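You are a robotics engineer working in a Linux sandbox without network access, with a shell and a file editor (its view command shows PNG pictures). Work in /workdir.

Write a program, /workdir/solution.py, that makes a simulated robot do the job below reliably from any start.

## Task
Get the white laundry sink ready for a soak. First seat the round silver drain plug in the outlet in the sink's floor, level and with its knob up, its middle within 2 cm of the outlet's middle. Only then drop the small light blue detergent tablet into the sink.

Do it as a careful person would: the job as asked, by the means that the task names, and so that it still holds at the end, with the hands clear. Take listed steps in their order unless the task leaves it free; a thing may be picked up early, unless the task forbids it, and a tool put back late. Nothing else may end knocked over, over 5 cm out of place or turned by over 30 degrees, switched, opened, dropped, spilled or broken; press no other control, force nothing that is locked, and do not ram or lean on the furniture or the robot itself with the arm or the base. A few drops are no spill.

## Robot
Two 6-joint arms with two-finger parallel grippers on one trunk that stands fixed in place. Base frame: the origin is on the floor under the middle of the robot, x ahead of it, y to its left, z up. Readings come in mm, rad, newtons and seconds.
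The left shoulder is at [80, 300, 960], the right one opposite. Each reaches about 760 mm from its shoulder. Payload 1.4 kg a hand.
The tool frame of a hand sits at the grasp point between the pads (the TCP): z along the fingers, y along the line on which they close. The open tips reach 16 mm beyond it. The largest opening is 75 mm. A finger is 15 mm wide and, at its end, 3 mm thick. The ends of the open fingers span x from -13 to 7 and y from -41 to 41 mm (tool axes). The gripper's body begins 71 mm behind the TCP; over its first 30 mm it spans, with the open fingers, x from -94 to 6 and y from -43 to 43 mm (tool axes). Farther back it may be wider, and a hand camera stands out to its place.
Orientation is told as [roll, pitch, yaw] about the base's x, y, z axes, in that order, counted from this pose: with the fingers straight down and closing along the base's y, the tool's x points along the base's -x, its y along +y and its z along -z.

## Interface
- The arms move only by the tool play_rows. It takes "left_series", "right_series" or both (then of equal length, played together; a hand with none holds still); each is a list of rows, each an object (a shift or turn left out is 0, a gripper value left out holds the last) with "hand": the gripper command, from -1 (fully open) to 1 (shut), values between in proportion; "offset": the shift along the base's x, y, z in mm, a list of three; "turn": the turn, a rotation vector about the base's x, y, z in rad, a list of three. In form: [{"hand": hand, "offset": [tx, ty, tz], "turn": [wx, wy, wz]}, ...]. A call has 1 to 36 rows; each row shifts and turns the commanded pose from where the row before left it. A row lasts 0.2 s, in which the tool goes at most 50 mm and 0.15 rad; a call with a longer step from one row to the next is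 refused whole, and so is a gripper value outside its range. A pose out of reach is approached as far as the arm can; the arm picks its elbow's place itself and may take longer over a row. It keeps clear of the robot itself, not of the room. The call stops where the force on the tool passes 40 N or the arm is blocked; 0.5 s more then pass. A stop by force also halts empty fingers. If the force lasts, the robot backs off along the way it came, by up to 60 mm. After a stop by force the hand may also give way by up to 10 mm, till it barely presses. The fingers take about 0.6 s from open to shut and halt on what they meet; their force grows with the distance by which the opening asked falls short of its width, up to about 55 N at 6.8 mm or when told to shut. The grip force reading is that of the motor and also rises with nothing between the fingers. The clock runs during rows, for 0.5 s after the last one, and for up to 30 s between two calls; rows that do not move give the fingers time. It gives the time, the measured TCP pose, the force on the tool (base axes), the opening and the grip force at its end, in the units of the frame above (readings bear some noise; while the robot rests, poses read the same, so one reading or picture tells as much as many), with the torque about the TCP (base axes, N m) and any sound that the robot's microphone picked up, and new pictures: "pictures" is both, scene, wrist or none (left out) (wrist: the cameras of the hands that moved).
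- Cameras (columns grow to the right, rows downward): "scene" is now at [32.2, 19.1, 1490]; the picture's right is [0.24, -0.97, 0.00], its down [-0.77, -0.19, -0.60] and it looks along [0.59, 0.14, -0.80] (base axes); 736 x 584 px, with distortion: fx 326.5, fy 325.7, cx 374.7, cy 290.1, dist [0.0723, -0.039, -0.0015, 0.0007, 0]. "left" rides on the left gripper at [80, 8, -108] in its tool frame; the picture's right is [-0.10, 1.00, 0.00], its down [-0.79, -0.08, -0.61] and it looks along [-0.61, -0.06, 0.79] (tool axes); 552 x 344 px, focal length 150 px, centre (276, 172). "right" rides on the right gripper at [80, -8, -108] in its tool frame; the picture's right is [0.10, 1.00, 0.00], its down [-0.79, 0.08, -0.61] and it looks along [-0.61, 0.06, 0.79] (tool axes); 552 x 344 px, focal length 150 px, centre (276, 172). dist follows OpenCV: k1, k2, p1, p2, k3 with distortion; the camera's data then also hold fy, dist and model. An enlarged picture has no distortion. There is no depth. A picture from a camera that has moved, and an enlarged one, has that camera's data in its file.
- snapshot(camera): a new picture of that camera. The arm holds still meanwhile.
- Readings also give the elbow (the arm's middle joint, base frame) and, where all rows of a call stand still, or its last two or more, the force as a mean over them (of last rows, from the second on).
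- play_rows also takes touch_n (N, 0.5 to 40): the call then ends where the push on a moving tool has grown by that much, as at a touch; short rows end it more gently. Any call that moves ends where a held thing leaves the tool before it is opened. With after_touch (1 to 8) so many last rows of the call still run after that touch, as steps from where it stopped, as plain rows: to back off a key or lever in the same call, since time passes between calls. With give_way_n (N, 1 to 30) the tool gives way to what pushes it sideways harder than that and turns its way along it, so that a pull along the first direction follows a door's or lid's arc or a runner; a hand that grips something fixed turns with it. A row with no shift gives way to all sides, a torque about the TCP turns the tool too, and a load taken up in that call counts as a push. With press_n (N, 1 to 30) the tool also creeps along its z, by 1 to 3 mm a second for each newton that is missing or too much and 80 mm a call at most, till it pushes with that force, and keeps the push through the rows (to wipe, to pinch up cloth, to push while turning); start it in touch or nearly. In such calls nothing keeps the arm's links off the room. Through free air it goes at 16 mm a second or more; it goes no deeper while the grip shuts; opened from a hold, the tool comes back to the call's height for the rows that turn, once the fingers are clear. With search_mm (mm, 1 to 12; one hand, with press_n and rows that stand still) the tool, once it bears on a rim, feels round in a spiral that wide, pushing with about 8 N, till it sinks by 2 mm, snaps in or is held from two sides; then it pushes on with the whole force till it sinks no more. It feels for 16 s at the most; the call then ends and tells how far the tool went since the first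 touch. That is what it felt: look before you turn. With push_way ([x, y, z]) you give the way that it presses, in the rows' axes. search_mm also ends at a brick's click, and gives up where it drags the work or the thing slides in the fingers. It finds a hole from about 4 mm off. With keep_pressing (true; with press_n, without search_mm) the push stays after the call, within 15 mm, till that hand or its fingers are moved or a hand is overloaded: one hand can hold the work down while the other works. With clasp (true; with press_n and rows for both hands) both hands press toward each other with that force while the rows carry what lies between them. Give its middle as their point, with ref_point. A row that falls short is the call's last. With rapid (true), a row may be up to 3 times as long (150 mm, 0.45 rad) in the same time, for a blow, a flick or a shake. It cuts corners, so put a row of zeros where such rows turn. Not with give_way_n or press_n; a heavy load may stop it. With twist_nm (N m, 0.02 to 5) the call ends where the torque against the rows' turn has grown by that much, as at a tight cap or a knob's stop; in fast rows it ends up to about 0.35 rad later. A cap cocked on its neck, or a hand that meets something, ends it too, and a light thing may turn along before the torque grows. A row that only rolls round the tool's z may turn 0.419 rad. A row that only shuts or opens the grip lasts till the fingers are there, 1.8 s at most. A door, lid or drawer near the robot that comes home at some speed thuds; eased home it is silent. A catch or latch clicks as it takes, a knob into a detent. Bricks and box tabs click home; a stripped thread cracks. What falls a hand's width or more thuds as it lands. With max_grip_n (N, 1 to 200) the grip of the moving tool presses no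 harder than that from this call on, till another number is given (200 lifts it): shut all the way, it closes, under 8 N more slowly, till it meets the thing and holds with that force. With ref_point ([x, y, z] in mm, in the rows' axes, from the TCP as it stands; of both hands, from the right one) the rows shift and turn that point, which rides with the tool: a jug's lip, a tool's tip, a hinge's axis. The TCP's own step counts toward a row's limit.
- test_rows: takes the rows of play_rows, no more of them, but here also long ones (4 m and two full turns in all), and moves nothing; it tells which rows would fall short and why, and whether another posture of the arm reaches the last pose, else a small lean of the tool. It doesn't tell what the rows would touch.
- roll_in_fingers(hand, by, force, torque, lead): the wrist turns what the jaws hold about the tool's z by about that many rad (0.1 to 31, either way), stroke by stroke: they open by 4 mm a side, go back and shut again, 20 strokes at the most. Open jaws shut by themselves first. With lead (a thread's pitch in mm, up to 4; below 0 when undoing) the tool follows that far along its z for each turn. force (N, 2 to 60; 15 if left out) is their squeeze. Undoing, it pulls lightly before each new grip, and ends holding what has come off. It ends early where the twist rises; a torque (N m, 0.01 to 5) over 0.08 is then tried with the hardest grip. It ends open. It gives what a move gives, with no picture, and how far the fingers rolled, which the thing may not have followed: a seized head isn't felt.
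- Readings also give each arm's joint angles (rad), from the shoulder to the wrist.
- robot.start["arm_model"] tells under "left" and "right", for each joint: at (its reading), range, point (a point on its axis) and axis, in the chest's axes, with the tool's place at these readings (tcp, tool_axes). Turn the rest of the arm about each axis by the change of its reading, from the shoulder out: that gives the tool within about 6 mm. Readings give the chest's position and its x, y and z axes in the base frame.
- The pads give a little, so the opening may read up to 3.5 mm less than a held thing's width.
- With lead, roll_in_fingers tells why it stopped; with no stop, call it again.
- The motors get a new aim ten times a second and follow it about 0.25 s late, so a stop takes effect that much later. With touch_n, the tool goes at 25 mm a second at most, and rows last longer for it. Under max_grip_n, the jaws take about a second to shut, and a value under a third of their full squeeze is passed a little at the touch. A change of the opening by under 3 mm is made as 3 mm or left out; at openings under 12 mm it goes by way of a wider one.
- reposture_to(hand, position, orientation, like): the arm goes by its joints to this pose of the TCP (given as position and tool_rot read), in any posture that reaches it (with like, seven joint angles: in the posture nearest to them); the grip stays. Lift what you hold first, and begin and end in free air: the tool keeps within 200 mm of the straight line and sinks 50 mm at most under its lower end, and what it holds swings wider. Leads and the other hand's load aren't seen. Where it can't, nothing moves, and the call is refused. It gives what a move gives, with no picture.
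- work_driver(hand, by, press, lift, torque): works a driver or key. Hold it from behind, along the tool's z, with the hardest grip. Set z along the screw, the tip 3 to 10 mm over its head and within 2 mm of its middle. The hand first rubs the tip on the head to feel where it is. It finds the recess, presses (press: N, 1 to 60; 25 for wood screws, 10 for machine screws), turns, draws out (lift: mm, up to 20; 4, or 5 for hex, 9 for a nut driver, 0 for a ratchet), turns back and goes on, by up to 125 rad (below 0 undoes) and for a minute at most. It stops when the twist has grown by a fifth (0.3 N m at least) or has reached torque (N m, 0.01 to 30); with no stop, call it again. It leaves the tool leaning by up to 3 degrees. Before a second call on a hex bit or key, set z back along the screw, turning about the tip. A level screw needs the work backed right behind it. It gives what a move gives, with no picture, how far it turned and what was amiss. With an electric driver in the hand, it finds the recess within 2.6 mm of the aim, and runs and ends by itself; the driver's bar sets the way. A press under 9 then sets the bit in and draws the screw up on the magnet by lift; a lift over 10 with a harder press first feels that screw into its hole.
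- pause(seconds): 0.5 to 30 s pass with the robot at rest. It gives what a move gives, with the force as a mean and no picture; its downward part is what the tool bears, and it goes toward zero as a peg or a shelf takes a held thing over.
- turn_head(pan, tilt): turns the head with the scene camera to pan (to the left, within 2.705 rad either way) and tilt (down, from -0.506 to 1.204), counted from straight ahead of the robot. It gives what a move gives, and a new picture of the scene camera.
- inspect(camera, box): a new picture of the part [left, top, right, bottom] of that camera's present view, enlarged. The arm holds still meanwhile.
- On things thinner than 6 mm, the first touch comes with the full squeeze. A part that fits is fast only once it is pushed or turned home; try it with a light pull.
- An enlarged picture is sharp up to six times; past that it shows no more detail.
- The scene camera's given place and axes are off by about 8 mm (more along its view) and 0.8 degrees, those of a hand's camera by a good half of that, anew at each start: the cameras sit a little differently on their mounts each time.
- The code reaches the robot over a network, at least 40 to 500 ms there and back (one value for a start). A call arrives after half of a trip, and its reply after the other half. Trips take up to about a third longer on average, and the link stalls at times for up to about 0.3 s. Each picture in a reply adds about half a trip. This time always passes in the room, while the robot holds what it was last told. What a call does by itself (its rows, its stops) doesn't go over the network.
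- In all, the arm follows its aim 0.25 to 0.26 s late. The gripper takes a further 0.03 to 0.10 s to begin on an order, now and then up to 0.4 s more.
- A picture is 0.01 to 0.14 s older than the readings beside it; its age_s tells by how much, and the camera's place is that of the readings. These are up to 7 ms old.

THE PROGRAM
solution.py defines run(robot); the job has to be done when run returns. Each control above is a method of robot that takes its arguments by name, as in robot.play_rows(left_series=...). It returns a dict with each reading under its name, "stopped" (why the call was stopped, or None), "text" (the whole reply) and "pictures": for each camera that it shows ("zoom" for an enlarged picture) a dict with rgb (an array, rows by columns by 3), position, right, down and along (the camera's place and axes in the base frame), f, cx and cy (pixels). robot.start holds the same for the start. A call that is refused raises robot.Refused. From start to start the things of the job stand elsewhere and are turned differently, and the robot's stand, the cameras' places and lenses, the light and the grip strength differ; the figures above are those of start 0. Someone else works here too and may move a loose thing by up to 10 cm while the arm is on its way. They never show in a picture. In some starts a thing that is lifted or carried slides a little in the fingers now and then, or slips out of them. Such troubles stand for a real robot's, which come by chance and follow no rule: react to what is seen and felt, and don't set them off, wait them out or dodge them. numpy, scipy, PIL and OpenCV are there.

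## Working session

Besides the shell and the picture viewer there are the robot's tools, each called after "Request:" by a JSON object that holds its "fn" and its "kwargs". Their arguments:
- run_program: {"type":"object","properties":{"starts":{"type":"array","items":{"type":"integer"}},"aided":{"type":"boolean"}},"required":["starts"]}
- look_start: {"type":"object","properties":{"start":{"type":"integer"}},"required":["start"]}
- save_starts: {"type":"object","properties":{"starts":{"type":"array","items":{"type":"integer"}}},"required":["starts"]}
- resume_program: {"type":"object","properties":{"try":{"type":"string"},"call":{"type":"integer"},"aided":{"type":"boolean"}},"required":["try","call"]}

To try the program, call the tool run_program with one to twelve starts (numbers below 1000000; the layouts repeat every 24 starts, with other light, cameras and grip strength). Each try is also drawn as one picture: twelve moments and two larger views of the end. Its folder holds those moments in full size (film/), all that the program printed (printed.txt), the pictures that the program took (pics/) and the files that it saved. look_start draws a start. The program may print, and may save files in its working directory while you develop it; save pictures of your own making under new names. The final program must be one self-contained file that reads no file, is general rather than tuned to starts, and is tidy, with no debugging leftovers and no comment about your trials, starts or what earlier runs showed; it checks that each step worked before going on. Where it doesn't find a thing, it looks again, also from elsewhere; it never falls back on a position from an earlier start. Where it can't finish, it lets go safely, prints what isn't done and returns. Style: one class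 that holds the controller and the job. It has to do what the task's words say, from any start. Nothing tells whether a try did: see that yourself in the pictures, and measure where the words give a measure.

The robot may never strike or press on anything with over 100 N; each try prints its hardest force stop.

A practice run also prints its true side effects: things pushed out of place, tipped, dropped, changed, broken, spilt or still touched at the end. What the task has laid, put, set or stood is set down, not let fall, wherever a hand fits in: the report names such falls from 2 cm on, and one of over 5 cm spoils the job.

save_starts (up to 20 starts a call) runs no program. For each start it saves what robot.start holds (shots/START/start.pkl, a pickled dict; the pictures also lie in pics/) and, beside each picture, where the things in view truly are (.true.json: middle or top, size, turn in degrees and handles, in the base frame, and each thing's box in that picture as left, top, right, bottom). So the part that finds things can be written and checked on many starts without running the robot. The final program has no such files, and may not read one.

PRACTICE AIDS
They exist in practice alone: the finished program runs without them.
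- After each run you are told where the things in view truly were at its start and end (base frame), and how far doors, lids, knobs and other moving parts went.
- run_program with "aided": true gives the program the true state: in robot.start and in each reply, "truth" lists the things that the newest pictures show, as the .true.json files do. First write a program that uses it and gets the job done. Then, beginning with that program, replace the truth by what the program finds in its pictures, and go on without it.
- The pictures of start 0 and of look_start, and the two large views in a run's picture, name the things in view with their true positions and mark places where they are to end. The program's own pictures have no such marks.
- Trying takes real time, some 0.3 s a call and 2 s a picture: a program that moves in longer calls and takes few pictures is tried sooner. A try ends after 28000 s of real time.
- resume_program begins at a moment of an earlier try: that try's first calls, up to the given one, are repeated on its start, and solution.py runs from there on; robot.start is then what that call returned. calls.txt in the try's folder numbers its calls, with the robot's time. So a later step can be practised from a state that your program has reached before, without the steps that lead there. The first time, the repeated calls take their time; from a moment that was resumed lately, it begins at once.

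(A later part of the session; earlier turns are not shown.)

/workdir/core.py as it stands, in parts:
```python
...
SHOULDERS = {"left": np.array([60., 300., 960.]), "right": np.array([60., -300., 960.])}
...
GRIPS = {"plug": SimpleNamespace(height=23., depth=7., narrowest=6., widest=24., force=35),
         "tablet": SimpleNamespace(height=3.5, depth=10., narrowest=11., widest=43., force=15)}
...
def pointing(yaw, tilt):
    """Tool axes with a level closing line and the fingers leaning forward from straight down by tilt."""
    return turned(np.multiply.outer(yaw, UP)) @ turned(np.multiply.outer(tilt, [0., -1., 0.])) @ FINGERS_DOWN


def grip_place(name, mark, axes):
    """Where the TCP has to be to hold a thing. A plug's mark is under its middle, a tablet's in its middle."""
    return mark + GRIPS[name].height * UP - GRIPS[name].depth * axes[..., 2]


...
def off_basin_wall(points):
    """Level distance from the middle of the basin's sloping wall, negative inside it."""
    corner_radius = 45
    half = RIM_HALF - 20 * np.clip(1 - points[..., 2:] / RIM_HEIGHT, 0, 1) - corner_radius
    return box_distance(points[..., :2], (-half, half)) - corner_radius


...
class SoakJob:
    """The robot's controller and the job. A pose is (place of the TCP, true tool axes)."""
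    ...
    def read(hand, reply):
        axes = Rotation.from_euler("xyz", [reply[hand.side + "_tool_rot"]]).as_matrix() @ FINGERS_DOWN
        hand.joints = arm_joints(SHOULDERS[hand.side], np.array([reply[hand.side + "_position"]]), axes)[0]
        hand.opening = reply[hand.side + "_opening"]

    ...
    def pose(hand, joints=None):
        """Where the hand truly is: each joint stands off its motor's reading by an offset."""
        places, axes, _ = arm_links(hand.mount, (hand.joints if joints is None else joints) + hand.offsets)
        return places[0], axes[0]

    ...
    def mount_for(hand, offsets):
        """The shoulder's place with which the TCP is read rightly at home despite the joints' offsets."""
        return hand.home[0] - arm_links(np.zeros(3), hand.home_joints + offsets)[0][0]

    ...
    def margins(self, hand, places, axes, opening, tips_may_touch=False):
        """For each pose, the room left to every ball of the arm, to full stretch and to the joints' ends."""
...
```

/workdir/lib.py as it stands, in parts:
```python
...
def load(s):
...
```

Request:
{"fn": "run_program", "kwargs": {"starts": [10,3,16], "aided": true}}

```text
start 10: the program ran to its end; ended at 21 s after 16 calls; force stops 0; side effects: none; picture: runs/009_start10/film.png
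truly, at the start (base frame, mm): plug middle [620.0, 1.0, 563.0], turned -173.0 degrees; laundry sink plug hole top [575.0, 150.0, 550.0], turned -90.0 degrees; detergent tablet middle [655.0, -336.0, 868.0], turned -48.0 degrees; laundry sink inside top [545.0, 150.0, 550.0], turned -90.0 degrees; bath soap box middle [560.0, -508.0, 875.0], turned -90.0 degrees; pink tower drawer middle [597.0, -380.0, 729.0], slid to 0.0 (shut 0.0, open 281.0); bath soap box middle [612.0, -281.0, 681.0], turned -91.0 degrees; bath soap box middle [610.0, -378.0, 681.0], turned -88.0 degrees; lantern switch middle [705.0, -310.0, 889.0], turned to -0.0 degrees (shut 0.0, open 50.0); bath soap box middle [678.0, -281.0, 681.0], turned -88.0 degrees; bath soap box middle [676.0, -377.0, 681.0], turned -90.0 degrees; emergency lantern middle [760.0, -310.0, 980.0], turned -90.0 degrees; green tower drawer middle [597.0, -380.0, 521.0], slid to 0.0 (shut 0.0, open 281.0)
truly, at the end (base frame, mm): plug middle [620.0, 1.0, 563.0], turned -173.0 degrees; laundry sink plug hole top [575.0, 150.0, 550.0], turned -90.0 degrees; detergent tablet middle [655.0, -336.0, 868.0], turned -48.0 degrees; laundry sink inside top [545.0, 150.0, 550.0], turned -90.0 degrees; bath soap box middle [560.0, -508.0, 875.0], turned -90.0 degrees; pink tower drawer middle [597.0, -380.0, 729.0], slid to 0.0 (shut 0.0, open 281.0); lantern switch middle [705.0, -310.0, 889.0], turned to -0.0 degrees (shut 0.0, open 50.0); bath soap box middle [612.0, -281.0, 681.0], turned -91.0 degrees; bath soap box middle [610.0, -378.0, 681.0], turned -88.0 degrees; bath soap box middle [612.0, -474.0, 681.0], turned -91.0 degrees; bath soap box middle [678.0, -281.0, 681.0], turned -88.0 degrees; emergency lantern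 middle [760.0, -310.0, 980.0], turned -90.0 degrees; bath soap box middle [676.0, -377.0, 681.0], turned -90.0 degrees; green tower drawer middle [597.0, -380.0, 521.0], slid to 0.0 (shut 0.0, open 281.0)
truly, parts that move: pink tower drawer slides from 0 (shut) to 281 (open) mm: 0 at the start, 0 to 0 on the way, 0 at the end; lantern switch turns from 0 (shut) to 50 (open) degrees: -0 at the start, -0 to -0 on the way, -0 at the end; green tower drawer slides from 0 (shut) to 281 (open) mm: 0 at the start, 0 to 0 on the way, 0 at the end; tap spout turns from 0 (shut) to 60 (open) degrees: 0 at the start, 0 to 0 on the way, 0 at the end; hot tap turns from 0 (shut) to 85 (open) degrees: 0 at the start, 0 to 0 on the way, 0 at the end; cold tap turns from 0 (shut) to 85 (open) degrees: 0 at the start, 0 to 0 on the way, 0 at the end
Stopped, as the plug is out of reach. Not done: seating the plug and dropping the tablet into the sink.
t 21.3 stops 0 takes 0

start 3: the program ran to its end; ended at 194 s after 110 calls; force stops 0; side effects: none; picture: runs/009_start3/film.png
truly, at the start (base frame, mm): plug middle [671.0, 119.0, 563.0], turned -21.0 degrees; laundry sink plug hole top [625.0, 150.0, 550.0], turned -90.0 degrees; detergent tablet middle [618.0, -286.0, 868.0], turned -61.0 degrees; laundry sink inside top [595.0, 150.0, 550.0], turned -90.0 degrees; pink tower drawer middle [647.0, -380.0, 729.0], slid to 0.0 (shut 0.0, open 281.0); bath soap box middle [683.0, -450.0, 875.0], turned -90.0 degrees; bath soap box middle [662.0, -281.0, 681.0], turned -91.0 degrees; lantern switch middle [755.0, -310.0, 889.0], turned to -0.0 degrees (shut 0.0, open 50.0); emergency lantern middle [810.0, -310.0, 980.0], turned -90.0 degrees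; bath soap box middle [794.0, -283.0, 681.0], turned -89.0 degrees; green tower drawer middle [647.0, -380.0, 521.0], slid to 0.0 (shut 0.0, open 281.0)
truly, at the end (base frame, mm): plug middle [626.0, 150.0, 564.0], turned -18.0 degrees; laundry sink plug hole top [625.0, 150.0, 550.0], turned -90.0 degrees; detergent tablet middle [535.0, 24.0, 558.0], turned -58.0 degrees; laundry sink inside top [595.0, 150.0, 550.0], turned -90.0 degrees; bath soap box middle [683.0, -450.0, 875.0], turned -90.0 degrees; pink tower drawer middle [647.0, -380.0, 729.0], slid to 0.0 (shut 0.0, open 281.0); lantern switch middle [755.0, -310.0, 889.0], turned to -0.0 degrees (shut 0.0, open 50.0); bath soap box middle [662.0, -281.0, 681.0], turned -91.0 degrees; bath soap box middle [660.0, -378.0, 681.0], turned -88.0 degrees; bath soap box middle [728.0, -281.0, 681.0], turned -88.0 degrees; emergency lantern middle [810.0, -310.0, 980.0], turned -90.0 degrees; bath soap box middle [726.0, -377.0, 681.0], turned -90.0 degrees
truly, parts that move: pink tower drawer slides from 0 (shut) to 281 (open) mm: 0 at the start, 0 to 0 on the way, 0 at the end; lantern switch turns from 0 (shut) to 50 (open) degrees: -0 at the start, -0 to -0 on the way, -0 at the end; green tower drawer slides from 0 (shut) to 281 (open) mm: 0 at the start, 0 to 0 on the way, 0 at the end; hot tap turns from 0 (shut) to 85 (open) degrees: 0 at the start, 0 to 0 on the way, 0 at the end; tap spout turns from 0 (shut) to 60 (open) degrees: 0 at the start, 0 to 0 on the way, 0 at the end; cold tap turns from 0 (shut) to 85 (open) degrees: 0 at the start, 0 to 0 on the way, 0 at the end
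The plug is seated and the tablet lies in the sink.
t 194.0 stops 2 takes 4

start 16: the program ran to its end; ended at 160 s after 82 calls; force stops 0; side effects: none; picture: runs/009_start16/film.png
truly, at the start (base frame, mm): plug middle [587.0, -47.0, 563.0], turned 128.0 degrees; laundry sink plug hole top [575.0, 150.0, 550.0], turned -90.0 degrees; detergent tablet middle [533.0, -226.0, 868.0], turned 132.0 degrees; laundry sink inside top [545.0, 150.0, 550.0], turned -90.0 degrees; bath soap box middle [560.0, -415.0, 875.0], turned -90.0 degrees; pink tower drawer middle [597.0, -380.0, 729.0], slid to 0.0 (shut 0.0, open 281.0); bath soap box middle [612.0, -281.0, 681.0], turned -91.0 degrees; bath soap box middle [610.0, -378.0, 681.0], turned -88.0 degrees; lantern switch middle [705.0, -310.0, 889.0], turned to -0.0 degrees (shut 0.0, open 50.0); bath soap box middle [678.0, -281.0, 681.0], turned -88.0 degrees; bath soap box middle [676.0, -377.0, 681.0], turned -90.0 degrees; emergency lantern middle [760.0, -310.0, 980.0], turned -90.0 degrees; green tower drawer middle [597.0, -380.0, 521.0], slid to 0.0 (shut 0.0, open 281.0)
truly, at the end (base frame, mm): plug middle [575.0, 148.0, 565.0], turned 128.0 degrees; laundry sink plug hole top [575.0, 150.0, 550.0], turned -90.0 degrees; detergent tablet middle [484.0, -14.0, 558.0], turned 137.0 degrees; laundry sink inside top [545.0, 150.0, 550.0], turned -90.0 degrees; bath soap box middle [560.0, -415.0, 875.0], turned -90.0 degrees; pink tower drawer middle [597.0, -380.0, 729.0], slid to 0.0 (shut 0.0, open 281.0); lantern switch middle [705.0, -310.0, 889.0], turned to -0.0 degrees (shut 0.0, open 50.0); bath soap box middle [612.0, -281.0, 681.0], turned -91.0 degrees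; bath soap box middle [610.0, -378.0, 681.0], turned -88.0 degrees; emergency lantern middle [760.0, -310.0, 980.0], turned -90.0 degrees; bath soap box middle [612.0, -474.0, 681.0], turned -91.0 degrees; tap spout middle [769.0, 150.0, 1130.0], turned to 0.0 degrees (shut 0.0, open 60.0)
truly, parts that move: pink tower drawer slides from 0 (shut) to 281 (open) mm: 0 at the start, 0 to 0 on the way, 0 at the end; lantern switch turns from 0 (shut) to 50 (open) degrees: -0 at the start, -0 to -0 on the way, -0 at the end; green tower drawer slides from 0 (shut) to 281 (open) mm: 0 at the start, 0 to 0 on the way, 0 at the end; hot tap turns from 0 (shut) to 85 (open) degrees: 0 at the start, 0 to 0 on the way, 0 at the end; tap spout turns from 0 (shut) to 60 (open) degrees: 0 at the start, 0 to 0 on the way, 0 at the end; cold tap turns from 0 (shut) to 85 (open) degrees: 0 at the start, 0 to 0 on the way, 0 at the end; blue tower drawer slides from 0 (shut) to 281 (open) mm: 0 at the start, 0 to 0 on the way, 0 at the end
The plug is seated and the tablet lies in the sink.
t 159.4 stops 2 takes 4
```

```bash
cd /workdir && cat > tr.sh <<'EOF'
#!/bin/bash
# compact trace
sed -e 's/  */ /g; s/\[ /[/g; s/ [0-9.]*s$//' runs/$1/trace.txt | grep -v "^ eye\|^ clutter\|fingers" | cut -c1-150
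EOF
chmod +x tr.sh; ./tr.sh 009_start10 | tail -12; ./tr.sh 009_start3 | grep -v "fit#" | head -75
```

```text
 fit#7 plug 0.081 [-7. -7.4 -1.6]
 note plug 0 err [-7.6 -7.7 -1.2] last [-0.2 0.3 0.4] off [0.1 -0.3 -0.4 -4.5 -3.9 0.5]
= plug_is_on_outlet False
t=10 route left [564.5 145.2 681.1] [-24. 52.5] margin 53 at 5 by 15 end 68 by 10 len 158
 moved True miss [3.2 -1.8 2.9] [0.4 -0.7 0.3]
 fit#8 outlet 0.166 [1.1 -6. -4.5]
 note outlet 0 err [-0.1 -4.8 -1.3] last [-1.1 0.4 1.1] off [0. -0.1 -0.1 -5.4 -3.2 0.6]
t=15 route left [400.6 300. 918.7] [-0.6 0.9] margin 31 at 77 by 15 end 47 by 33 len 326
 moved True miss [-3.7 -0.3 -10.9] [-0.4 1.1 -0.6]
t=20 route right [396.9 -300.8 920. ] [0.2 0.4] margin 70 at 149 by 33 end 70 by 33 len 36
 moved True miss [-2. -0.5 -7.1] [-0. 1. -0.1]
plug truth {'name': 'plug', 'centre': [620.0, 1.0, 563.0], 'size': [68.0, 68.0, 27.0], 'yaw': -173.0, 'tilt': 0, 'foot_top_z': [550.0, 577.0], 'handle
rim 0.21 [600. 160. 550.] 0
t=1 route left [510. 190. 885.] [-0. 8.6] margin 31 at 0 by 27 end 73 by 33 len 157
 moved True miss [-0.3 1.3 3.3] [-0.2 -0.3 -0.3]
 note outlet 0 err [2.1 9.8 -0.3] last [-0.5 0.2 1.3] off [0.1 -0.1 -0.1 -1.4 2.1 -0.4]
 note plug 0 err [5.8 10.3 -0.5] last [-1.5 0.4 2.5] off [0.1 -0.1 -0.2 -1.7 2. -0.5]
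t=5 route left [529.4 78.7 789.5] [-22.9 17.2] margin 45 at 149 by 15 end 45 by 15 len 150
 moved True miss [1.6 1.9 2.2] [0.2 0.3 1. ]
 note outlet 0 err [-3.7 -0.2 -1. ] last [0.7 0.5 -0.9] off [0.2 -0.2 -0. -1. 0.5 0.7]
 note plug 0 err [-3.1 -2. -1.5] last [-1.2 0.4 2. ] off [0.2 -0.2 -0. -1.2 0.2 1. ]
= plug_is_on_outlet False
t=11 route left [617.2 150.1 681.7] [-24. 46.5] margin 57 at 4 by 15 end 89 by 10 len 156
 moved True miss [-0.4 -5.2 -2.5] [0.4 0.4 -0.5]
 note outlet 0 err [1.6 1.1 -0.6] last [-0.6 0.2 0.4] off [0.2 0. 0.2 -2.1 1.1 1. ]
t=15 route left [667.1 121.5 651.8] [-18. 48.] margin 81 at 0 by 10 end 87 by 27 len 64
 moved True miss [4.4 3.3 4.3] [-0.1 -1.1 -0.6]
 note plug 0 err [2. -1.5 -0.5] last [-0.3 0.2 0.1] off [0.2 0.1 0.2 -2.3 0.9 1.3]
t=17 route left [667.9 119.1 607.1] [-18. 49.5] margin 43 at 149 by 27 end 43 by 27 len 50
 moved True miss [-2.5 -0.2 -3.2] [0.3 0.8 -0.1]
 note plug 0 err [0.7 -0.9 -0.4] last [1. -0.4 -0.5] off [0.2 0.1 0.2 -2.1 0.9 1.2]
 moved True miss [1.7 -0.9 1.7] [-0.2 -0.2 0.2]
 moved True miss [1.8 -0.7 1. ] [-0.3 -0.4 0.2]
 moved True miss [-1. -0.4 -2.1] [-0.1 0. 0.1]
 moved True miss [-3.8 0.9 -4.6] [0.3 0.7 -0.2]
 moved True miss [-3.6 1.3 -4.6] [0.2 0.6 -0.4]
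 moved True miss [0.7 0.3 -0.4] [-0.1 0. -0.1]
 moved True miss [1. -0.2 -0.4] [0. -0.3 0.2]
 grip 19.4
t=33 route left [666.6 119.8 605.1] [-18. 49.5] margin 11 at 0 by 27 end 41 by 27 len 29
 STOP play_rows stopped in row 8 (left hand): the held thing left the tool; the commanded pose is now the measured one
 moved False miss [-2.3 0.9 -3.8] [-0.1 0.6 0. ]
 grip 44.2
 moved True miss [-1.3 0.8 -8.3] [0. 0.1 0. ]
= take False
t=41 route left [506. 180.6 884.6] [-0. 8.6] margin 63 at 98 by 15 end 64 by 33 len 274
 moved True miss [-1. -2.3 1.2] [0.3 0.8 -0.6]
 note plug 1 err [1.5 2.9 -0.8] last [-0.7 0.2 1.2] off [0.2 0.1 0.3 -2.1 0.7 1.2]
= plug_is_on_outlet False
t=45 route left [662.7 124.5 652. ] [-18. 46.5] margin 58 at 0 by 33 end 88 by 27 len 287
 moved True miss [6. 2.5 14.4] [-1.1 -0.9 0.8]
 note plug 1 err [2.5 0.3 -0.7] last [-0.6 0.4 0.6] off [0.2 0.1 0.3 -2.3 0.8 1.4]
t=51 route left [663.5 121.9 607. ] [-18. 48.] margin 43 at 149 by 27 end 43 by 27 len 60
 moved True miss [0.7 0.4 -0.7] [-0. 0.3 -0.2]
 note plug 1 err [1.5 -1.4 -0.7] last [0.1 0.5 -0. ] off [0.2 0.2 0.3 -2.2 0.5 1.1]
 moved True miss [-1.1 0.6 -0.8] [-0.1 0.1 -0.2]
 grip 19.0
t=59 route left [662.5 120.3 605. ] [-18. 48.] margin 13 at 0 by 27 end 41 by 27 len 27
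 moved True miss [-11. 3.4 -20.8] [0.6 1.5 -0.1]
t=61 route left [662.5 120.3 605. ] [-18. 48.] margin 20 at 0 by 27 end 41 by 27 len 24
 moved True miss [-2.3 0.8 -2.1] [0.2 0.5 -0.2]
= take True
t=63 route left [620.3 151.2 605. ] [-18. 47.4] margin 39 at 0 by 27 end 41 by 27 len 50
 moved True miss [1.2 -3.7 1.3] [-0. 0.3 0.5]
 moved True miss [5.5 -2.4 16.2] [-0.6 -1.2 0.1]
 moved True miss [2.3 -0.3 1.2] [-0.3 -0.7 -0.3]
 moved True miss [1.8 0.9 0.3] [0. -0.6 -0.1]
 moved True miss [2.4 0. 5.6] [0.3 0.1 0.1]
 grip 43.8
 moved True miss [-8. 1.1 -18.6] [0.2 1. -0.1]
= put_plug True
 note plug 2 err [2. -1.4 -1.4] last [0.1 -0. -0.1] off [0.2 0.1 0.3 -2.2 0.7 1.2]
= plug_is_on_outlet True
t=78 route left [396.7 298.5 919.6] [-0.4 0.3] margin 28 at 77 by 15 end 59 by 28 len 387
 moved True miss [0.5 -1.9 5.3] [-0.3 0.3 -0.4]
= plug_is_seated True
t=84 route right [555.9 -319.8 1044.6] [-0. 34.4] margin 82 at 149 by 29 end 82 by 29 len 226
 moved True miss [-1.2 0.2 2.3] [0. -0.1 -0. ]
 note tablet 0 err [11.9 1.8 -0.2] last [-1.3 -0.3 1.4] off [-0. -0. -0.1 -0.8 0.1 0.1]
t=88 route right [565.9 -219.8 989.8] [-20.1 34.4] margin 84 at 0 by 29 end 92 by 29 len 117
 moved True miss [0.2 -2.2 2.8] [0.4 -0.5 0.1]
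 note tablet 0 err [10. -2.5 -1.4] last [1.5 -1. -0.9] off [0. -0.2 -0.2 -0.5 -1.3 -0.6]
= survey_tower True
t=92 route right [622.9 -291.1 953.3] [26.9 35. ] margin 25 at 149 by 29 end 25 by 29 len 98
 moved True miss [3.2 2.5 1.1] [-0.7 -0.4 -0.4]
 note tablet 1 err [5. 2.9 -1.1] last [-0.5 -0.9 0.8] off [-0. -0.2 -0.2 -0.6 -0.8 -0.6]
t=96 route right [597.3 -227.7 908.9] [28.4 32.5] margin 23 at 0 by 29 end 33 by 27 len 81
```

```bash
cd /workdir && ./tr.sh 009_start3 | grep -v "fit#" | tail -n +76 | grep -v "moved True" ; ./tr.sh 009_start16 | grep -v "fit#\|moved True\|route" ; cat > v5.py <<'EOF'
from core import *
import core,lib,pickle
np.set_printoptions(precision=1,suppress=True,linewidth=170)
d,t=lib.load(10)
job=SoakJob(SimpleNamespace(start=d)); h=job.left; h.sink=np.array([545,150,550.])
for off in ([1.4,-.1,.9,-6,-4.2,1.1],[0,-.1,-.1,-5.4,-3.2,.6]):
  h.offsets=np.radians(off); h.mount=job.mount_for(h,h.offsets); print(h.mount)
  for depth in (7,11):
    GRIPS['plug'].depth=depth
    for tilt in (48,51,54,57):
        yaws=np.radians(np.arange(-60,0,2)); ax=pointing(yaws,np.full(len(yaws),np.radians(tilt)))
        m=job.margins(h,grip_place('plug',np.array([620,1,550.]),ax),ax,44,True); i=m[:,27].argmax()
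        print(depth,tilt,np.degrees(yaws[i]).round(),'slack %.1f'%((m[i,29]+7)/3),'cam %.1f'%m[i,15],np.delete(m[i],[15,29]).min().round(1))
EOF
sed -i 's/i=m\[:,27\]/i=m[:,29]/' v5.py; python3 v5.py
```

```text
 note tablet 1 err [4. 5.3 -1.4] last [0.6 0.3 -0.4] off [0. -0.3 -0.3 0.1 -0.5 -0. ]
 grip 35.5
t=109 route right [596.3 -225.2 906.5] [28.4 32.5] margin 5 at 0 by 28 end 31 by 27 len 27
t=111 route right [596.3 -225.2 906.5] [28.4 32.5] margin 19 at 0 by 27 end 31 by 27 len 13
= take True
= plug_is_seated True
t=113 route right [560.7 -0.7 604.6] [10. 31.7] margin 25 at 0 by 27 end 38 by 15 len 451
 STOP play_rows stopped in row 7 (right hand): the held thing left the tool; the commanded pose is now the measured one
 moved False miss [33.6 -184.8 306. ] [0.3 -0.9 19.6]
 grip 44.2
= put_tablet False
t=123 route right [397.4 -301.7 918.6] [0.1 0.4] margin 21 at 0 by 29 end 70 by 33 len 238
t=127 route left [505.9 180.2 884.6] [-0. 8.6] margin 58 at 0 by 33 end 64 by 33 len 164
t=130 route left [525.9 70.2 789.6] [-22.9 17.2] margin 45 at 149 by 15 end 45 by 15 len 150
t=133 route left [525.9 260.2 849.6] [22.9 11.5] margin 46 at 10 by 15 end 92 by 15 len 198
t=137 route left [396.7 298.5 919.6] [-0.4 0.3] margin 59 at 148 by 28 end 59 by 28 len 155
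= tablet_is_in_sink False
t=140 route right [555.9 -319.8 1043.6] [-0. 34.4] margin 70 at 0 by 33 end 76 by 29 len 206
 note tablet 2 err [12. 1.1 -1.4] last [0.9 0.7 -1.2] off [-0. -0.3 -0.2 0.1 -0.8 -0.1]
t=143 route right [565.9 -219.8 988.6] [-20.1 34.4] margin 82 at 0 by 29 end 100 by 29 len 118
 note tablet 2 err [8.7 1.9 -2.3] last [1. -0.2 -0.6] off [-0. -0.4 -0.3 0.5 -0.6 -0.6]
= survey_tower True
t=146 route right [600.1 -198.8 952.6] [30.7 32.5] margin 54 at 149 by 29 end 54 by 29 len 55
 note tablet 2 err [3.2 2.4 -2.3] last [0.9 0.7 -0.8] off [-0. -0.4 -0.1 0.6 0.5 -2.3]
t=151 route right [594.9 -198.2 907.9] [30.5 30. ] margin 33 at 149 by 27 end 33 by 27 len 46
 note tablet 2 err [2. 3.5 -2. ] last [0.1 -0.5 -0. ] off [-0. -0.4 -0.1 0.9 0.9 -2.2]
 grip 35.8
t=159 route right [593.7 -197. 906.2] [30.5 30. ] margin 4 at 0 by 27 end 31 by 27 len 28
t=162 route right [593.7 -197. 906.2] [30.5 30. ] margin 22 at 0 by 27 end 31 by 27 len 10
= take True
= plug_is_seated True
t=163 route right [531.6 27.7 604.2] [30. 29.8] margin 27 at 39 by 27 end 29 by 15 len 430
t=172 route right [531.6 27.7 604.2] [30. 29.8] margin 29 at 149 by 15 end 29 by 15 len 12
 grip 59.8
= put_tablet True
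t=180 route right [397.4 -301.7 918. ] [0.1 0.4] margin 26 at 77 by 27 end 74 by 33 len 525
t=188 route left [505.9 180.2 884.6] [-0. 8.6] margin 62 at 0 by 33 end 64 by 33 len 165
 note tablet 0 err [1.2 -2.6 -1.1] last [-4.9 6.4 16.2] off [0.2 0.2 0.3 -2.2 0.5 1.3]
t=191 route left [396.7 298.5 918.9] [-0.4 0.3] margin 59 at 149 by 28 end 59 by 28 len 161
= tablet_is_in_sink True
= plug_is_seated True
plug truth {'name': 'plug', 'centre': [626.0, 150.0, 564.0], 'size': [68.0, 68.0, 27.0], 'yaw': -18.0, 'tilt': 1, 'foot_top_z': [550.0, 579.0], 'handl
rim 0.23 [552.5 145. 550. ] 0
 note outlet 0 err [5.9 -2.6 0.6] last [2.1 -0.4 -4.4] off [-0. 0. 0. 0.2 -0.5 0.2]
 note plug 0 err [9.9 -2.2 0.5] last [0.1 -0.1 -0.2] off [-0. 0. 0. 0.3 -0.4 0.2]
 note outlet 0 err [-1.6 -8.1 -0. ] last [0.3 0.4 -0.3] off [0.1 0. 0.2 0.9 -1.3 2. ]
 note plug 0 err [-4.2 -10.1 -0.1] last [-0.6 0.8 1. ] off [0.1 -0. 0.2 0.8 -1.5 2.2]
= plug_is_on_outlet False
 note outlet 0 err [-1.3 -1.8 -0.4] last [0.1 -0.3 -0.3] off [0. 0. 0.3 1.1 -0.6 1. ]
 note plug 0 err [-4.2 -7.8 -0.7] last [-0.3 1. 0.5] off [0.1 0.1 0.4 1. -1.2 1.5]
 note plug 0 err [-3.8 -8. -0.7] last [-0.2 0.3 0.1] off [0.1 0.1 0.3 1. -1.2 1.5]
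 STOP play_rows stopped in row 5 (left hand): the arm was blocked (upper arm on something outside); the commanded pose is now the measured one
 moved False miss [5.7 -2.7 8.5] [-0.5 -0.9 0.2]
 grip 43.9
= take False
 note plug 0 err [-4.3 -6.4 -1.3] last [-2.4 -1.3 1.7] off [0.1 0.2 0.5 1. -1.5 1.7]
= plug_is_on_outlet False
 note plug 0 err [-4.3 -7.7 -1.1] last [-0.3 0.6 0.2] off [0.1 0.2 0.4 0.9 -1.4 1.7]
 note plug 0 err [-3.6 -8.2 -0.9] last [-0.8 0.6 0.4] off [0.1 0.2 0.3 0.9 -1.4 1.7]
 STOP play_rows stopped in row 12 (left hand): the arm was blocked (upper arm on something outside); the commanded pose is now the measured one
 moved False miss [10.6 -6.5 19.8] [-0.9 -1.4 -0.2]
 grip 43.9
= take False
 note plug 0 err [-4.3 -7.1 -1.4] last [-1.3 -1.3 0.4] off [0.1 0.2 0.5 0.9 -1.6 1.8]
= plug_is_on_outlet False
 note plug 0 err [-4.2 -7.7 -1.2] last [0. -0. -0.2] off [0.1 0.2 0.4 0.9 -1.5 1.8]
 note plug 0 err [-3.1 -7.1 -0.4] last [0.2 -3.3 -1.6] off [0.1 0.3 0.3 0.7 -1.2 2.1]
 grip 19.2
= take True
 grip 44.2
= put_plug True
 note plug 1 err [-1.5 -2.7 -2.3] last [0.3 -0.4 -0.4] off [0.1 0.2 0.3 1. -1.4 1.8]
= plug_is_on_outlet True
= plug_is_seated True
 note tablet 0 err [8.2 1. -0.6] last [-3. -1.8 3.8] off [0. -0.1 -0.2 -1.8 0.8 0.6]
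 note tablet 0 err [3.7 2.3 -2.4] last [-0.3 -0.2 0.9] off [0. -0.3 -0.3 -0.8 0.9 0.2]
= survey_tower True
 note tablet 0 err [-0.2 -1.5 -2.3] last [-1.4 2. 3.1] off [-0. -0.3 0.1 -0.3 0.2 0. ]
 note tablet 0 err [1.5 -1.8 -2.6] last [-1.5 1.5 1.6] off [0. -0.3 0. -0.5 -0. -0. ]
 grip 25.5
= take True
= plug_is_seated True
 grip 49.5
= put_tablet True
 note tablet 1 err [0.4 7. -1.6] last [0.8 -0.6 -1.2] off [0. -0.2 -0.1 -0.6 0. -0. ]
= plug_is_seated True
plug truth {'name': 'plug', 'centre': [575.0, 148.0, 565.0], 'size': [68.0, 68.0, 27.0], 'yaw': 128.0, 'tilt': 1, 'foot_top_z': [551.0, 579.0], 'handl
[ 39.1 302.6 965.6]
7 48 -28.0 slack -1.6 cam 20.9 -15.3
7 51 -28.0 slack 4.1 cam 13.0 2.8
7 54 -28.0 slack 9.1 cam 5.1 11.6
7 57 -28.0 slack 13.3 cam -2.8 15.0
11 48 -28.0 slack 1.8 cam 23.6 -0.5
11 51 -28.0 slack 7.7 cam 15.5 14.5
11 54 -28.0 slack 12.9 cam 7.5 20.7
11 57 -28.0 slack 17.1 cam -0.6 22.8
[ 36.5 308.9 961.6]
7 48 -28.0 slack -4.9 cam 20.9 -13.7
7 51 -28.0 slack 1.4 cam 13.0 -9.0
7 54 -28.0 slack 6.8 cam 5.1 3.5
7 57 -28.0 slack 11.2 cam -2.8 8.4
11 48 -28.0 slack -1.2 cam 23.6 -13.7
11 51 -28.0 slack 5.2 cam 15.5 4.8
11 54 -28.0 slack 10.7 cam 7.5 13.4
11 57 -28.0 slack 15.2 cam -0.6 16.7
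```

```bash
cd /workdir && ./tr.sh 009_start16 | grep -v "fit#\|note" | sed -n 8,48p; cat > v6.py <<'EOF'
from core import *
import pickle,lib
np.set_printoptions(precision=1,suppress=True,linewidth=170)
M,S,st=pickle.load(open('runs/009_start16/moves.pkl','rb'))
d,t=lib.load(16)
job=SoakJob(SimpleNamespace(start=d)); h=job.left; h.sink=np.array([545,150,550.])
for k,r in M[4:26]:
    if 'left_series' not in k: continue
    job.read(h,r); h.offsets=np.zeros(6); h.mount=SHOULDERS['left']
    p,a=job.pose(h); m=job.margins(h,p[None],a[None],44,True)[0]
    if p[2]<640: print(r['t'],np.array(r['left_position']),np.array(r['left_elbow']),np.round(h.joints[0],2),m[:10],np.array(r['left_wrist_force']),'STOP' if r['stopped'] else '')
EOF
python3 v6.py
```

```text
 moved True miss [0.4 -2.7 -0.9] [0.7 -0.1 -0.1]
t=14 route left [583.4 -45.2 652.1] [-54. 45.] margin 34 at 149 by 19 end 34 by 19 len 188
 moved True miss [6.2 1.6 3.5] [-0.5 -0.7 0.8]
t=18 route left [579.9 -50.8 607.2] [-54. 45.] margin 27 at 149 by 19 end 27 by 19 len 49
 moved True miss [0.1 -1.3 0.4] [-0.3 0.1 -0.9]
 moved True miss [11.7 -8.5 20. ] [-1.1 -1.6 -0.2]
 moved True miss [4.8 -3.5 9.7] [-0.1 -0.4 -0. ]
 moved True miss [5.8 -3.5 9.5] [-0.4 -0.9 0. ]
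 STOP play_rows stopped in row 5 (left hand): the arm was blocked (upper arm on something outside); the commanded pose is now the measured one
 moved False miss [5.7 -2.7 8.5] [-0.5 -0.9 0.2]
 grip 43.9
 moved True miss [-3.1 2.7 -10.6] [0.4 0.5 0. ]
= take False
t=35 route left [452.4 175.8 884.3] [-0. 8.6] margin 22 at 0 by 19 end 100 by 12 len 351
 moved True miss [0.6 -6.6 2.3] [0.1 0.1 -0.6]
= plug_is_on_outlet False
t=40 route left [579.8 -49.4 651.6] [-54. 45.] margin 33 at 149 by 19 end 33 by 19 len 345
 moved True miss [4.7 5.1 11.6] [-0.8 -0.4 1.2]
t=47 route left [579.8 -50.7 606.9] [-54. 45.] margin 28 at 149 by 19 end 28 by 19 len 57
 moved True miss [4.6 -2.8 3.7] [-0.5 -0.7 -0.1]
 moved True miss [3.5 -2.4 7.3] [-0.3 -0.6 -0.1]
 moved True miss [12.1 -8. 21.9] [-0.9 -1.5 -0.1]
 STOP play_rows stopped in row 12 (left hand): the arm was blocked (upper arm on something outside); the commanded pose is now the measured one
 moved False miss [10.6 -6.5 19.8] [-0.9 -1.4 -0.2]
 grip 43.9
 moved True miss [-1.9 1.6 -10.5] [0.1 0.3 -0.1]
= take False
t=62 route left [452.3 175.2 884.1] [-0. 8.6] margin 21 at 0 by 19 end 100 by 12 len 351
 moved True miss [0.9 -6.4 5.6] [-0.1 -0. -0.8]
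= plug_is_on_outlet False
t=68 route left [579.4 -50.4 651.6] [-48. 45.] margin 29 at 149 by 19 end 29 by 19 len 348
 moved True miss [4.5 6.1 11.1] [-0.3 -0.3 1.2]
t=74 route left [579.8 -50.6 606.6] [-54. 46.5] margin 30 at 149 by 19 end 30 by 19 len 56
 moved True miss [2.7 -5.1 0.2] [-0.6 -0.7 -0.2]
 moved True miss [-0.3 -1.7 2.1] [0.1 -0.1 -0.5]
 moved True miss [-1. 0.9 -0.4] [0.2 0.5 -0.1]
 grip 19.2
t=84 route left [580.9 -50. 605.4] [-54. 46.5] margin 11 at 0 by 28 end 37 by 17 len 30
 moved True miss [-11.2 7. -19.6] [1.1 2.1 -0. ]
t=86 route left [580.9 -50. 605.4] [-54. 46.5] margin 21 at 0 by 28 end 37 by 17 len 24
 moved True miss [-1. 0.9 -3.6] [0.2 0.5 -0. ]
20.6 [580.2 -55.9 611.7] [301.8 152.1 950. ] [-0.6  1.6  0.8 -0.  -0.3  0.3] [ 71.3  96.3 115.   96.3  83.7  80.   58.9  58.7  84.9  92.5] [-6.4  4.3  2.9] 
23.7 [592.1 -63.1 601.4] [299.  152.9 917.9] [-0.6  1.7  0.6  0.  -0.3  0.3] [ 50.6  84.  116.9  96.3  77.   64.1  28.   27.4  59.8  68.7] [-6.3  4.9  8.3] 
26.1 [585.3 -58.1 591. ] [298.9 153.  916.8] [-0.6  1.7  0.6  0.  -0.2  0.3] [ 49.8  83.6 114.6  94.8  75.1  61.7  26.6  25.9  57.1  66.3] [-14.8   9.3  12.9] 
28.1 [583.9 -56.4 585.9] [299.1 154.  915.9] [-0.6  1.7  0.6 -0.  -0.2  0.3] [ 49.3  83.2 112.5  93.3  73.8  60.   26.   25.3  55.4  64.8] [-15.8  10.8  16.2] 
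30.2 [584.5 -56.4 587.5] [298.9 154.  917.1] [-0.6  1.7  0.6  0.  -0.2  0.3] [ 49.6  83.4 113.3  93.9  74.3  60.8  26.5  25.9  56.2  65.6] [-8.2  5.2  5.4] STOP
31.2 [584.8 -56.3 587.8] [298.9 154.  917.1] [-0.6  1.7  0.6  0.  -0.2  0.3] [ 49.6  83.4 113.5  94.1  74.5  60.9  26.4  25.8  56.3  65.6] [-3.7  3.2  1.9] 
49.4 [585.  -57.7 615. ] [302.  152.1 949.2] [-0.6  1.6  0.8 -0.  -0.2  0.3] [ 70.8  96.  115.5  96.5  83.8  79.9  57.9  57.8  84.5  92.1] [-6.6  4.8  5. ] 
52.6 [584.7 -57.4 588.4] [299.3 153.  916.9] [-0.6  1.7  0.6  0.  -0.2  0.3] [ 49.4  83.3 113.5  93.9  74.3  60.7  26.1  25.4  56.1  65.3] [-8.8  6.   6.3] 
54.2 [593.1 -62.9 603.1] [298.9 153.  918. ] [-0.6  1.7  0.6  0.  -0.2  0.3] [ 50.1  83.7 118.1  97.1  77.7  64.6  27.1  26.5  59.8  68.7] [-8.1  4.6  9.6] 
57.7 [585.7 -57.5 589.9] [298.9 153.9 917.9] [-0.6  1.7  0.6  0.  -0.2  0.3] [ 49.8  83.5 114.1  94.5  74.9  61.5  26.7  26.1  56.9  66.1] [-1.9  0.6  1.7] STOP
58.7 [585.9 -57.6 590.2] [298.9 153.9 917.9] [-0.6  1.7  0.6  0.  -0.2  0.3] [ 50.2  83.8 113.8  94.3  74.8  61.6  27.4  26.8  57.3  66.5] [-4.4  3.3  2.1] 
77.0 [583.4 -60.  611.3] [301.9 150.9 948.9] [-0.6  1.6  0.8 -0.1 -0.3  0.2] [ 70.8  96.1 111.3  92.9  80.1  76.6  57.9  57.7  82.   89.8] [-7.8  3.2  3.5] 
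80.1 [581.7 -55.2 583.5] [300.2 154.9 919. ] [-0.5  1.7  0.7 -0.  -0.3  0.2] [ 50.6  83.8 111.1  92.5  73.6  60.4  28.4  27.9  56.5  66. ] [-7.4  3.5  4.2] 
81.5 [581.1 -52.6 581. ] [301. 155. 918.] [-0.5  1.7  0.7 -0.  -0.3  0.2] [ 49.5  83.1 111.7  93.1  74.   60.2  27.   26.5  55.6  65.2] [-0.8  0.9  1.6] 
83.5 [582.  -51.6 579.6] [300.9 156.1 915.9] [-0.5  1.7  0.7 -0.  -0.3  0.2] [ 48.6  82.5 111.6  93.   73.9  59.6  25.7  25.2  54.4  64.1] [ 1.8 -2.1  1.7] 
85.9 [570.9 -46.5 589.6] [303.  153.9 942.9] [-0.5  1.6  0.8 -0.1 -0.3  0.2] [ 65.8  92.7 109.7  91.9  77.1  71.3  51.4  51.4  75.   83.4] [ 3.9 -2.4 -3.4] 
```

```bash
cd /workdir && ls runs/009_start16/film runs/009_start16/pics | head -40; python3 -c "
import pickle,json
d=pickle.load(open('shots/16/start.pkl','rb'))
for j in d['arm_model']['left']['joints'] if 'joints' in d['arm_model']['left'] else [d['arm_model']['left']]: print(j)
"
```

```text
runs/009_start16/film:
00_0s.png
01_6s.png
02_21s.png
03_40s.png
04_53s.png
05_68s.png
06_80s.png
07_94s.png
08_107s.png
09_129s.png
10_144s.png
11_160s.png

runs/009_start16/pics:
000_left.json
000_left.png
000_right.json
000_right.png
000_scene.json
000_scene.png
001_scene.json
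001_scene.png
002_zoom.json
002_zoom.png
003_zoom.json
003_zoom.png
005_zoom.json
005_zoom.png
006_zoom.json
006_zoom.png
007_zoom.json
007_zoom.png
008_zoom.json
008_zoom.png
010_zoom.json
010_zoom.png
012_zoom.json
012_zoom.png
013_zoom.json
{'at': [0.00576, 0.46688, 0.0, 1.62647, 1.04353, 1.57952, -0.00419], 'range': [[-2.58309, 3.01942], [-1.53589, 2.05949], [0.0, 0.0], [0.03491, 3.05433], [-1.53589, 1.53589], [0.03491, 3.10669], [-2.05949, 2.05949]], 'point': [[60.0, 300.0, -40.9], [80.0, 299.9, 0.0], [80.0, 299.9, 0.0], [198.8, 299.2, 235.7], [441.1, 297.8, 165.4], [480.9, 297.6, 91.6], [441.6, 298.1, 56.1]], 'axis': [[0.0, 0.0, -1.0], [0.0057, 1.0, 0.0], [0.0, 0.0, 0.0], [0.0057, 1.0, 0.0], [0.0057, 1.0, 0.0], [1.0, -0.0057, 0.0046], [-0.0047, -0.0087, 1.0]], 'slides': [False, False, False, False, False, False, False], 'tcp': [398.2, 299.7, -75.1], 'tool_axes': [[-0.9999, 0.0099, -0.0046], [0.0099, 0.9999, 0.0088], [0.0047, 0.0087, -1.0]]}
```

```bash
cd /workdir && python3 -c "
import cv2,numpy as np
a=cv2.imread('runs/009_start16/film/04_53s.png'); print(a.shape)
b=cv2.imread('shots/16/pics/000_scene.png')
h,w=a.shape[:2]
a=cv2.resize(a[int(.3*h):int(.95*h),int(.12*w):int(.65*w)],None,fx=2,fy=2,interpolation=cv2.INTER_CUBIC)
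b=cv2.resize(b[int(.15*h):int(.8*h),:int(.45*w)],None,fx=2,fy=2,interpolation=cv2.INTER_CUBIC)
n=min(len(a),len(b)); cv2.imwrite('pics/a.png',np.hstack([a[:n],b[:n]]))"
```

```text
(400, 640, 3)
```

View /workdir/pics/a.png

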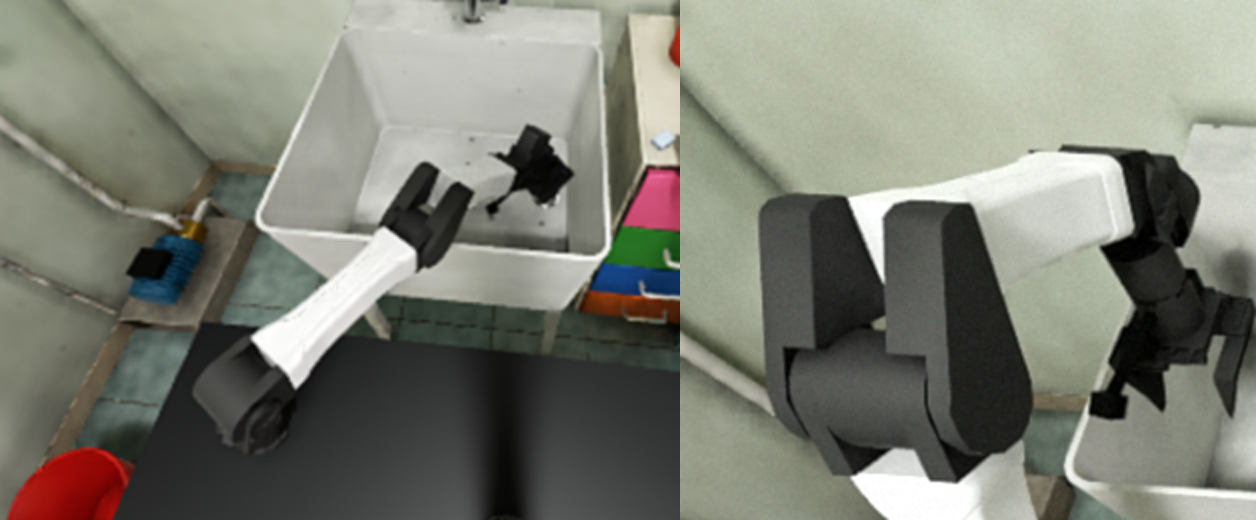

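```bash
cd /workdir && python3 - <<'EOF'
from core import *
import pickle,lib,glob,json
np.set_printoptions(precision=1,suppress=True,linewidth=170)
d,t=lib.load(16); print(t['laundry sink inside'])
for f in sorted(glob.glob('runs/*/moves.pkl')):
    M,S,st=pickle.load(open(f,'rb')); n=int(f.split('start')[1].split('/')[0])
    sink=np.array(lib.load(n%24)[1]['laundry sink inside']['top'])
    for side in ('left','right'):
        rows=[]
        for k,r in M:
            if side+'_series' not in k: continue
            e=np.array(r[side+'_elbow'])-sink
            rows.append((round(float(np.hypot(off_basin_wall(e),e[2]-300))),round(float(off_basin_wall(e))),round(e[2]-300),np.round(r[side+'_wrist_force']).astype(int).tolist(),(r['stopped'] or '')[28:60]))
        print(f[5:17],side,sorted(rows)[:2])
EOF
```

```text
{'name': 'laundry sink inside', 'top': [545.0, 150.0, 550.0], 'size': [504.0, 434.0], 'yaw': -90.0}
007_start10/ left [(14, 11, 9, [1, -1, -4], ''), (14, 11, 9, [3, -1, -6], '')]
007_start10/ right [(101, 34, 95, [-4, -6, 3], ''), (101, 34, 95, [0, -1, 1], '')]
007_start22/ left [(142, 15, 141, [-3, 2, 3], ''), (142, 15, 141, [-2, 1, 3], '')]
007_start22/ right [(96, 35, 89, [-6, -4, 4], ''), (96, 35, 89, [0, 0, 0], '')]
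007_start4/m left [(76, 23, 72, [-3, 1, 2], ''), (77, 22, 74, [-6, 2, 3], '')]
007_start4/m right [(140, 74, 118, [-5, -3, 4], ''), (140, 74, 118, [-3, -1, 3], '')]
009_start10/ left [(227, -2, 227, [0, -1, 3], ''), (268, 38, 265, [-4, 3, 1], '')]
009_start10/ right [(412, 223, 347, [1, 1, -1], '')]
009_start16/ left [(66, 3, 66, [2, -2, 2], ''), (66, 5, 66, [-16, 11, 16], '')]
009_start16/ right [(103, 34, 97, [1, 0, 0], ''), (103, 35, 97, [-5, -5, 4], '')]
009_start3/m left [(64, 25, 59, [-3, 1, 0], ''), (65, 25, 60, [-3, 1, 2], '')]
009_start3/m right [(124, 76, 98, [-4, -2, 2], ''), (125, 76, 100, [-6, -5, 4], '')]
```

```bash
cd /workdir && python3 - <<'EOF'
from core import *
import pickle
np.set_printoptions(precision=2,suppress=True,linewidth=170)
M,S,st=pickle.load(open('runs/007_start10/moves.pkl','rb'))
for k,r in M[3:15]:
    print(r['t'],np.array(r['left_position']),np.array(r['left_elbow']),np.array(r['left_joint angles']),r['left_wrist_force'])
print(M[6][1]['text'][:900])
print(M[13][1]['text'][:400])
M,S,st=pickle.load(open('runs/009_start16/moves.pkl','rb'))
print([r['text'][:700] for k,r in M if r['stopped']][0])
EOF
```

```text
18.0 [608.3   4.8 647.6] [307.  163.9 994.2] [ 0.5   1.44  0.    0.96 -0.01  1.58 -0.09] [-4.3, 2.6, 2.7]
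20.3 [617.2  -0.9 598.1] [308.2 164.  934. ] [ 0.5   1.67  0.    0.69  0.    1.57 -0.09] [2.5, -0.8, 0.4]
22.9 [632.9  -5.7 584.3] [296.9 172.9 871.9] [ 0.49  1.91  0.    0.27  0.14  1.56 -0.08] [-0.2, -0.8, 3.6]
24.1 [594.2  15.1 528.2] [292.  175.9 857.8] [ 0.49  1.97  0.    0.32  0.17  1.55 -0.08] [0.2, -0.4, -3.5]
25.6 [620.3   1.8 565.6] [296.  174.9 867.1] [ 0.49  1.93  0.    0.28  0.16  1.55 -0.07] [-0.3, 0.4, 0.7]
26.6 [626.4  -1.5 574.4] [297. 174. 870.] [ 0.49  1.92  0.    0.28  0.15  1.55 -0.07] [0.8, -0.1, 1.1]
27.6 [598.7  14.2 534.7] [293.  177.1 859.1] [ 0.48  1.96  0.    0.3   0.18  1.54 -0.07] [1.0, -1.0, -3.6]
29.3 [640.9  -8.3 595.6] [299. 174. 874.] [ 0.48  1.9   0.    0.26  0.13  1.54 -0.07] [0.2, -0.6, 4.0]
31.1 [624.6  -0.  566.4] [295.9 176.2 867. ] [ 0.48  1.93  0.    0.29  0.12  1.54 -0.07] [1.4, -1.9, -1.5]
32.0 [596.7  14.6 532.5] [293.  176.9 859. ] [ 0.48  1.97  0.    0.31  0.18  1.54 -0.07] [3.0, -1.0, -6.2]
36.1 [613.8   6.  637.7] [310.8 167.8 981.2] [ 0.48  1.49  0.    0.9  -0.01  1.54 -0.07] [-7.5, 4.0, 2.2]
40.9 [461.7 178.3 871.8] [ 252.   240.8 1151.9] [0.3  0.75 0.   1.21 1.13 1.67 0.31] [1.7, 0.2, -1.4]
t: 24.1
left_position: [594.2, 15.1, 528.2]
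left_tool_rot: [0.042, -0.682, -0.592]
left_wrist_force: [0.2, -0.4, -3.5]
left_torque: [0.01, 0.02, 0.04]
left_opening: 44.0
left_grasp_force: 0.0
left_joint angles: [0.49, 1.969, 0.0, 0.316, 0.175, 1.55, -0.079]
left_elbow: [292.0, 175.9, 857.8]
left hand out of reach, approached as far as the arm can: row 3 (row 3: the arm is stretched; short by 5.0 mm and 0.017 rad)
right_position: [396.9, -300.8, 884.2]
right_tool_rot: [-0.007, 0.002, 0.004]
right_wrist_force: [0.7, -0.4, 0.5]
right_torque: [0.02, -0.01, 0.0]
right_opening: 75.0
right_grasp_force: 0.0
right_joint angles: [0.0, 0.468, 0.0, 1.628, 1.047, 1.578, -0.003]
right_elbow: [199.1, -300.0, 1195.9]
left joints allow a turn about the tool's z of: [0.349, -2.094]
chest position: [0.1, -0.0, 960.0]
chest axes: [[1.0, 0.0, 0.0], [0.0, 1.0, 0.0], [0.0, 0.0, 1.0]]
head pan, tilt: [0.098, 0.
t: 36.1
left_position: [613.8, 6.0, 637.7]
left_tool_rot: [0.033, -0.758, -0.58]
left_wrist_force: [-7.5, 4.0, 2.2]
left_mean force: [-10.02, 5.03, 4.97]
left_torque: [-0.03, -0.13, 0.02]
left_opening: 44.0
left_grasp_force: 0.0
left_joint angles: [0.485, 1.491, 0.0, 0.904, -0.009, 1.538, -0.07]
left_elbow: [310.8, 167.8, 981.2]
right_position: [396.9, -300.8, 884.2]
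right_tool_rot: [-0.007, 0.002
t: 30.2
left_position: [584.5, -56.4, 587.5]
left_tool_rot: [0.014, -0.812, -0.918]
left_wrist_force: [-8.2, 5.2, 5.4]
left_mean force: [-21.24, 13.55, 20.24]
left_torque: [-0.06, -0.05, -0.01]
left_opening: 43.9
left_grasp_force: 0.1
left_joint angles: [0.548, 1.733, 0.0, 0.623, 0.005, 1.319, -0.26]
left_elbow: [298.9, 154.0, 917.1]
right_position: [397.6, -301.3, 884.5]
right_tool_rot: [0.005, -0.003, 0.0]
right_wrist_force: [-2.0, 0.9, -0.8]
right_mean force: [0.27, 0.24, 0.02]
right_torque: [0.01, -0.04, 0.01]
right_opening: 75.0
right_grasp_force: 0.0
right_joint angles: [-0.005, 0.468, 0.0, 1.628, 1.044, 1.566, -0.005]
right_elbow: [198.9, -301.1, 1196.0]
left joints allow a turn about
```

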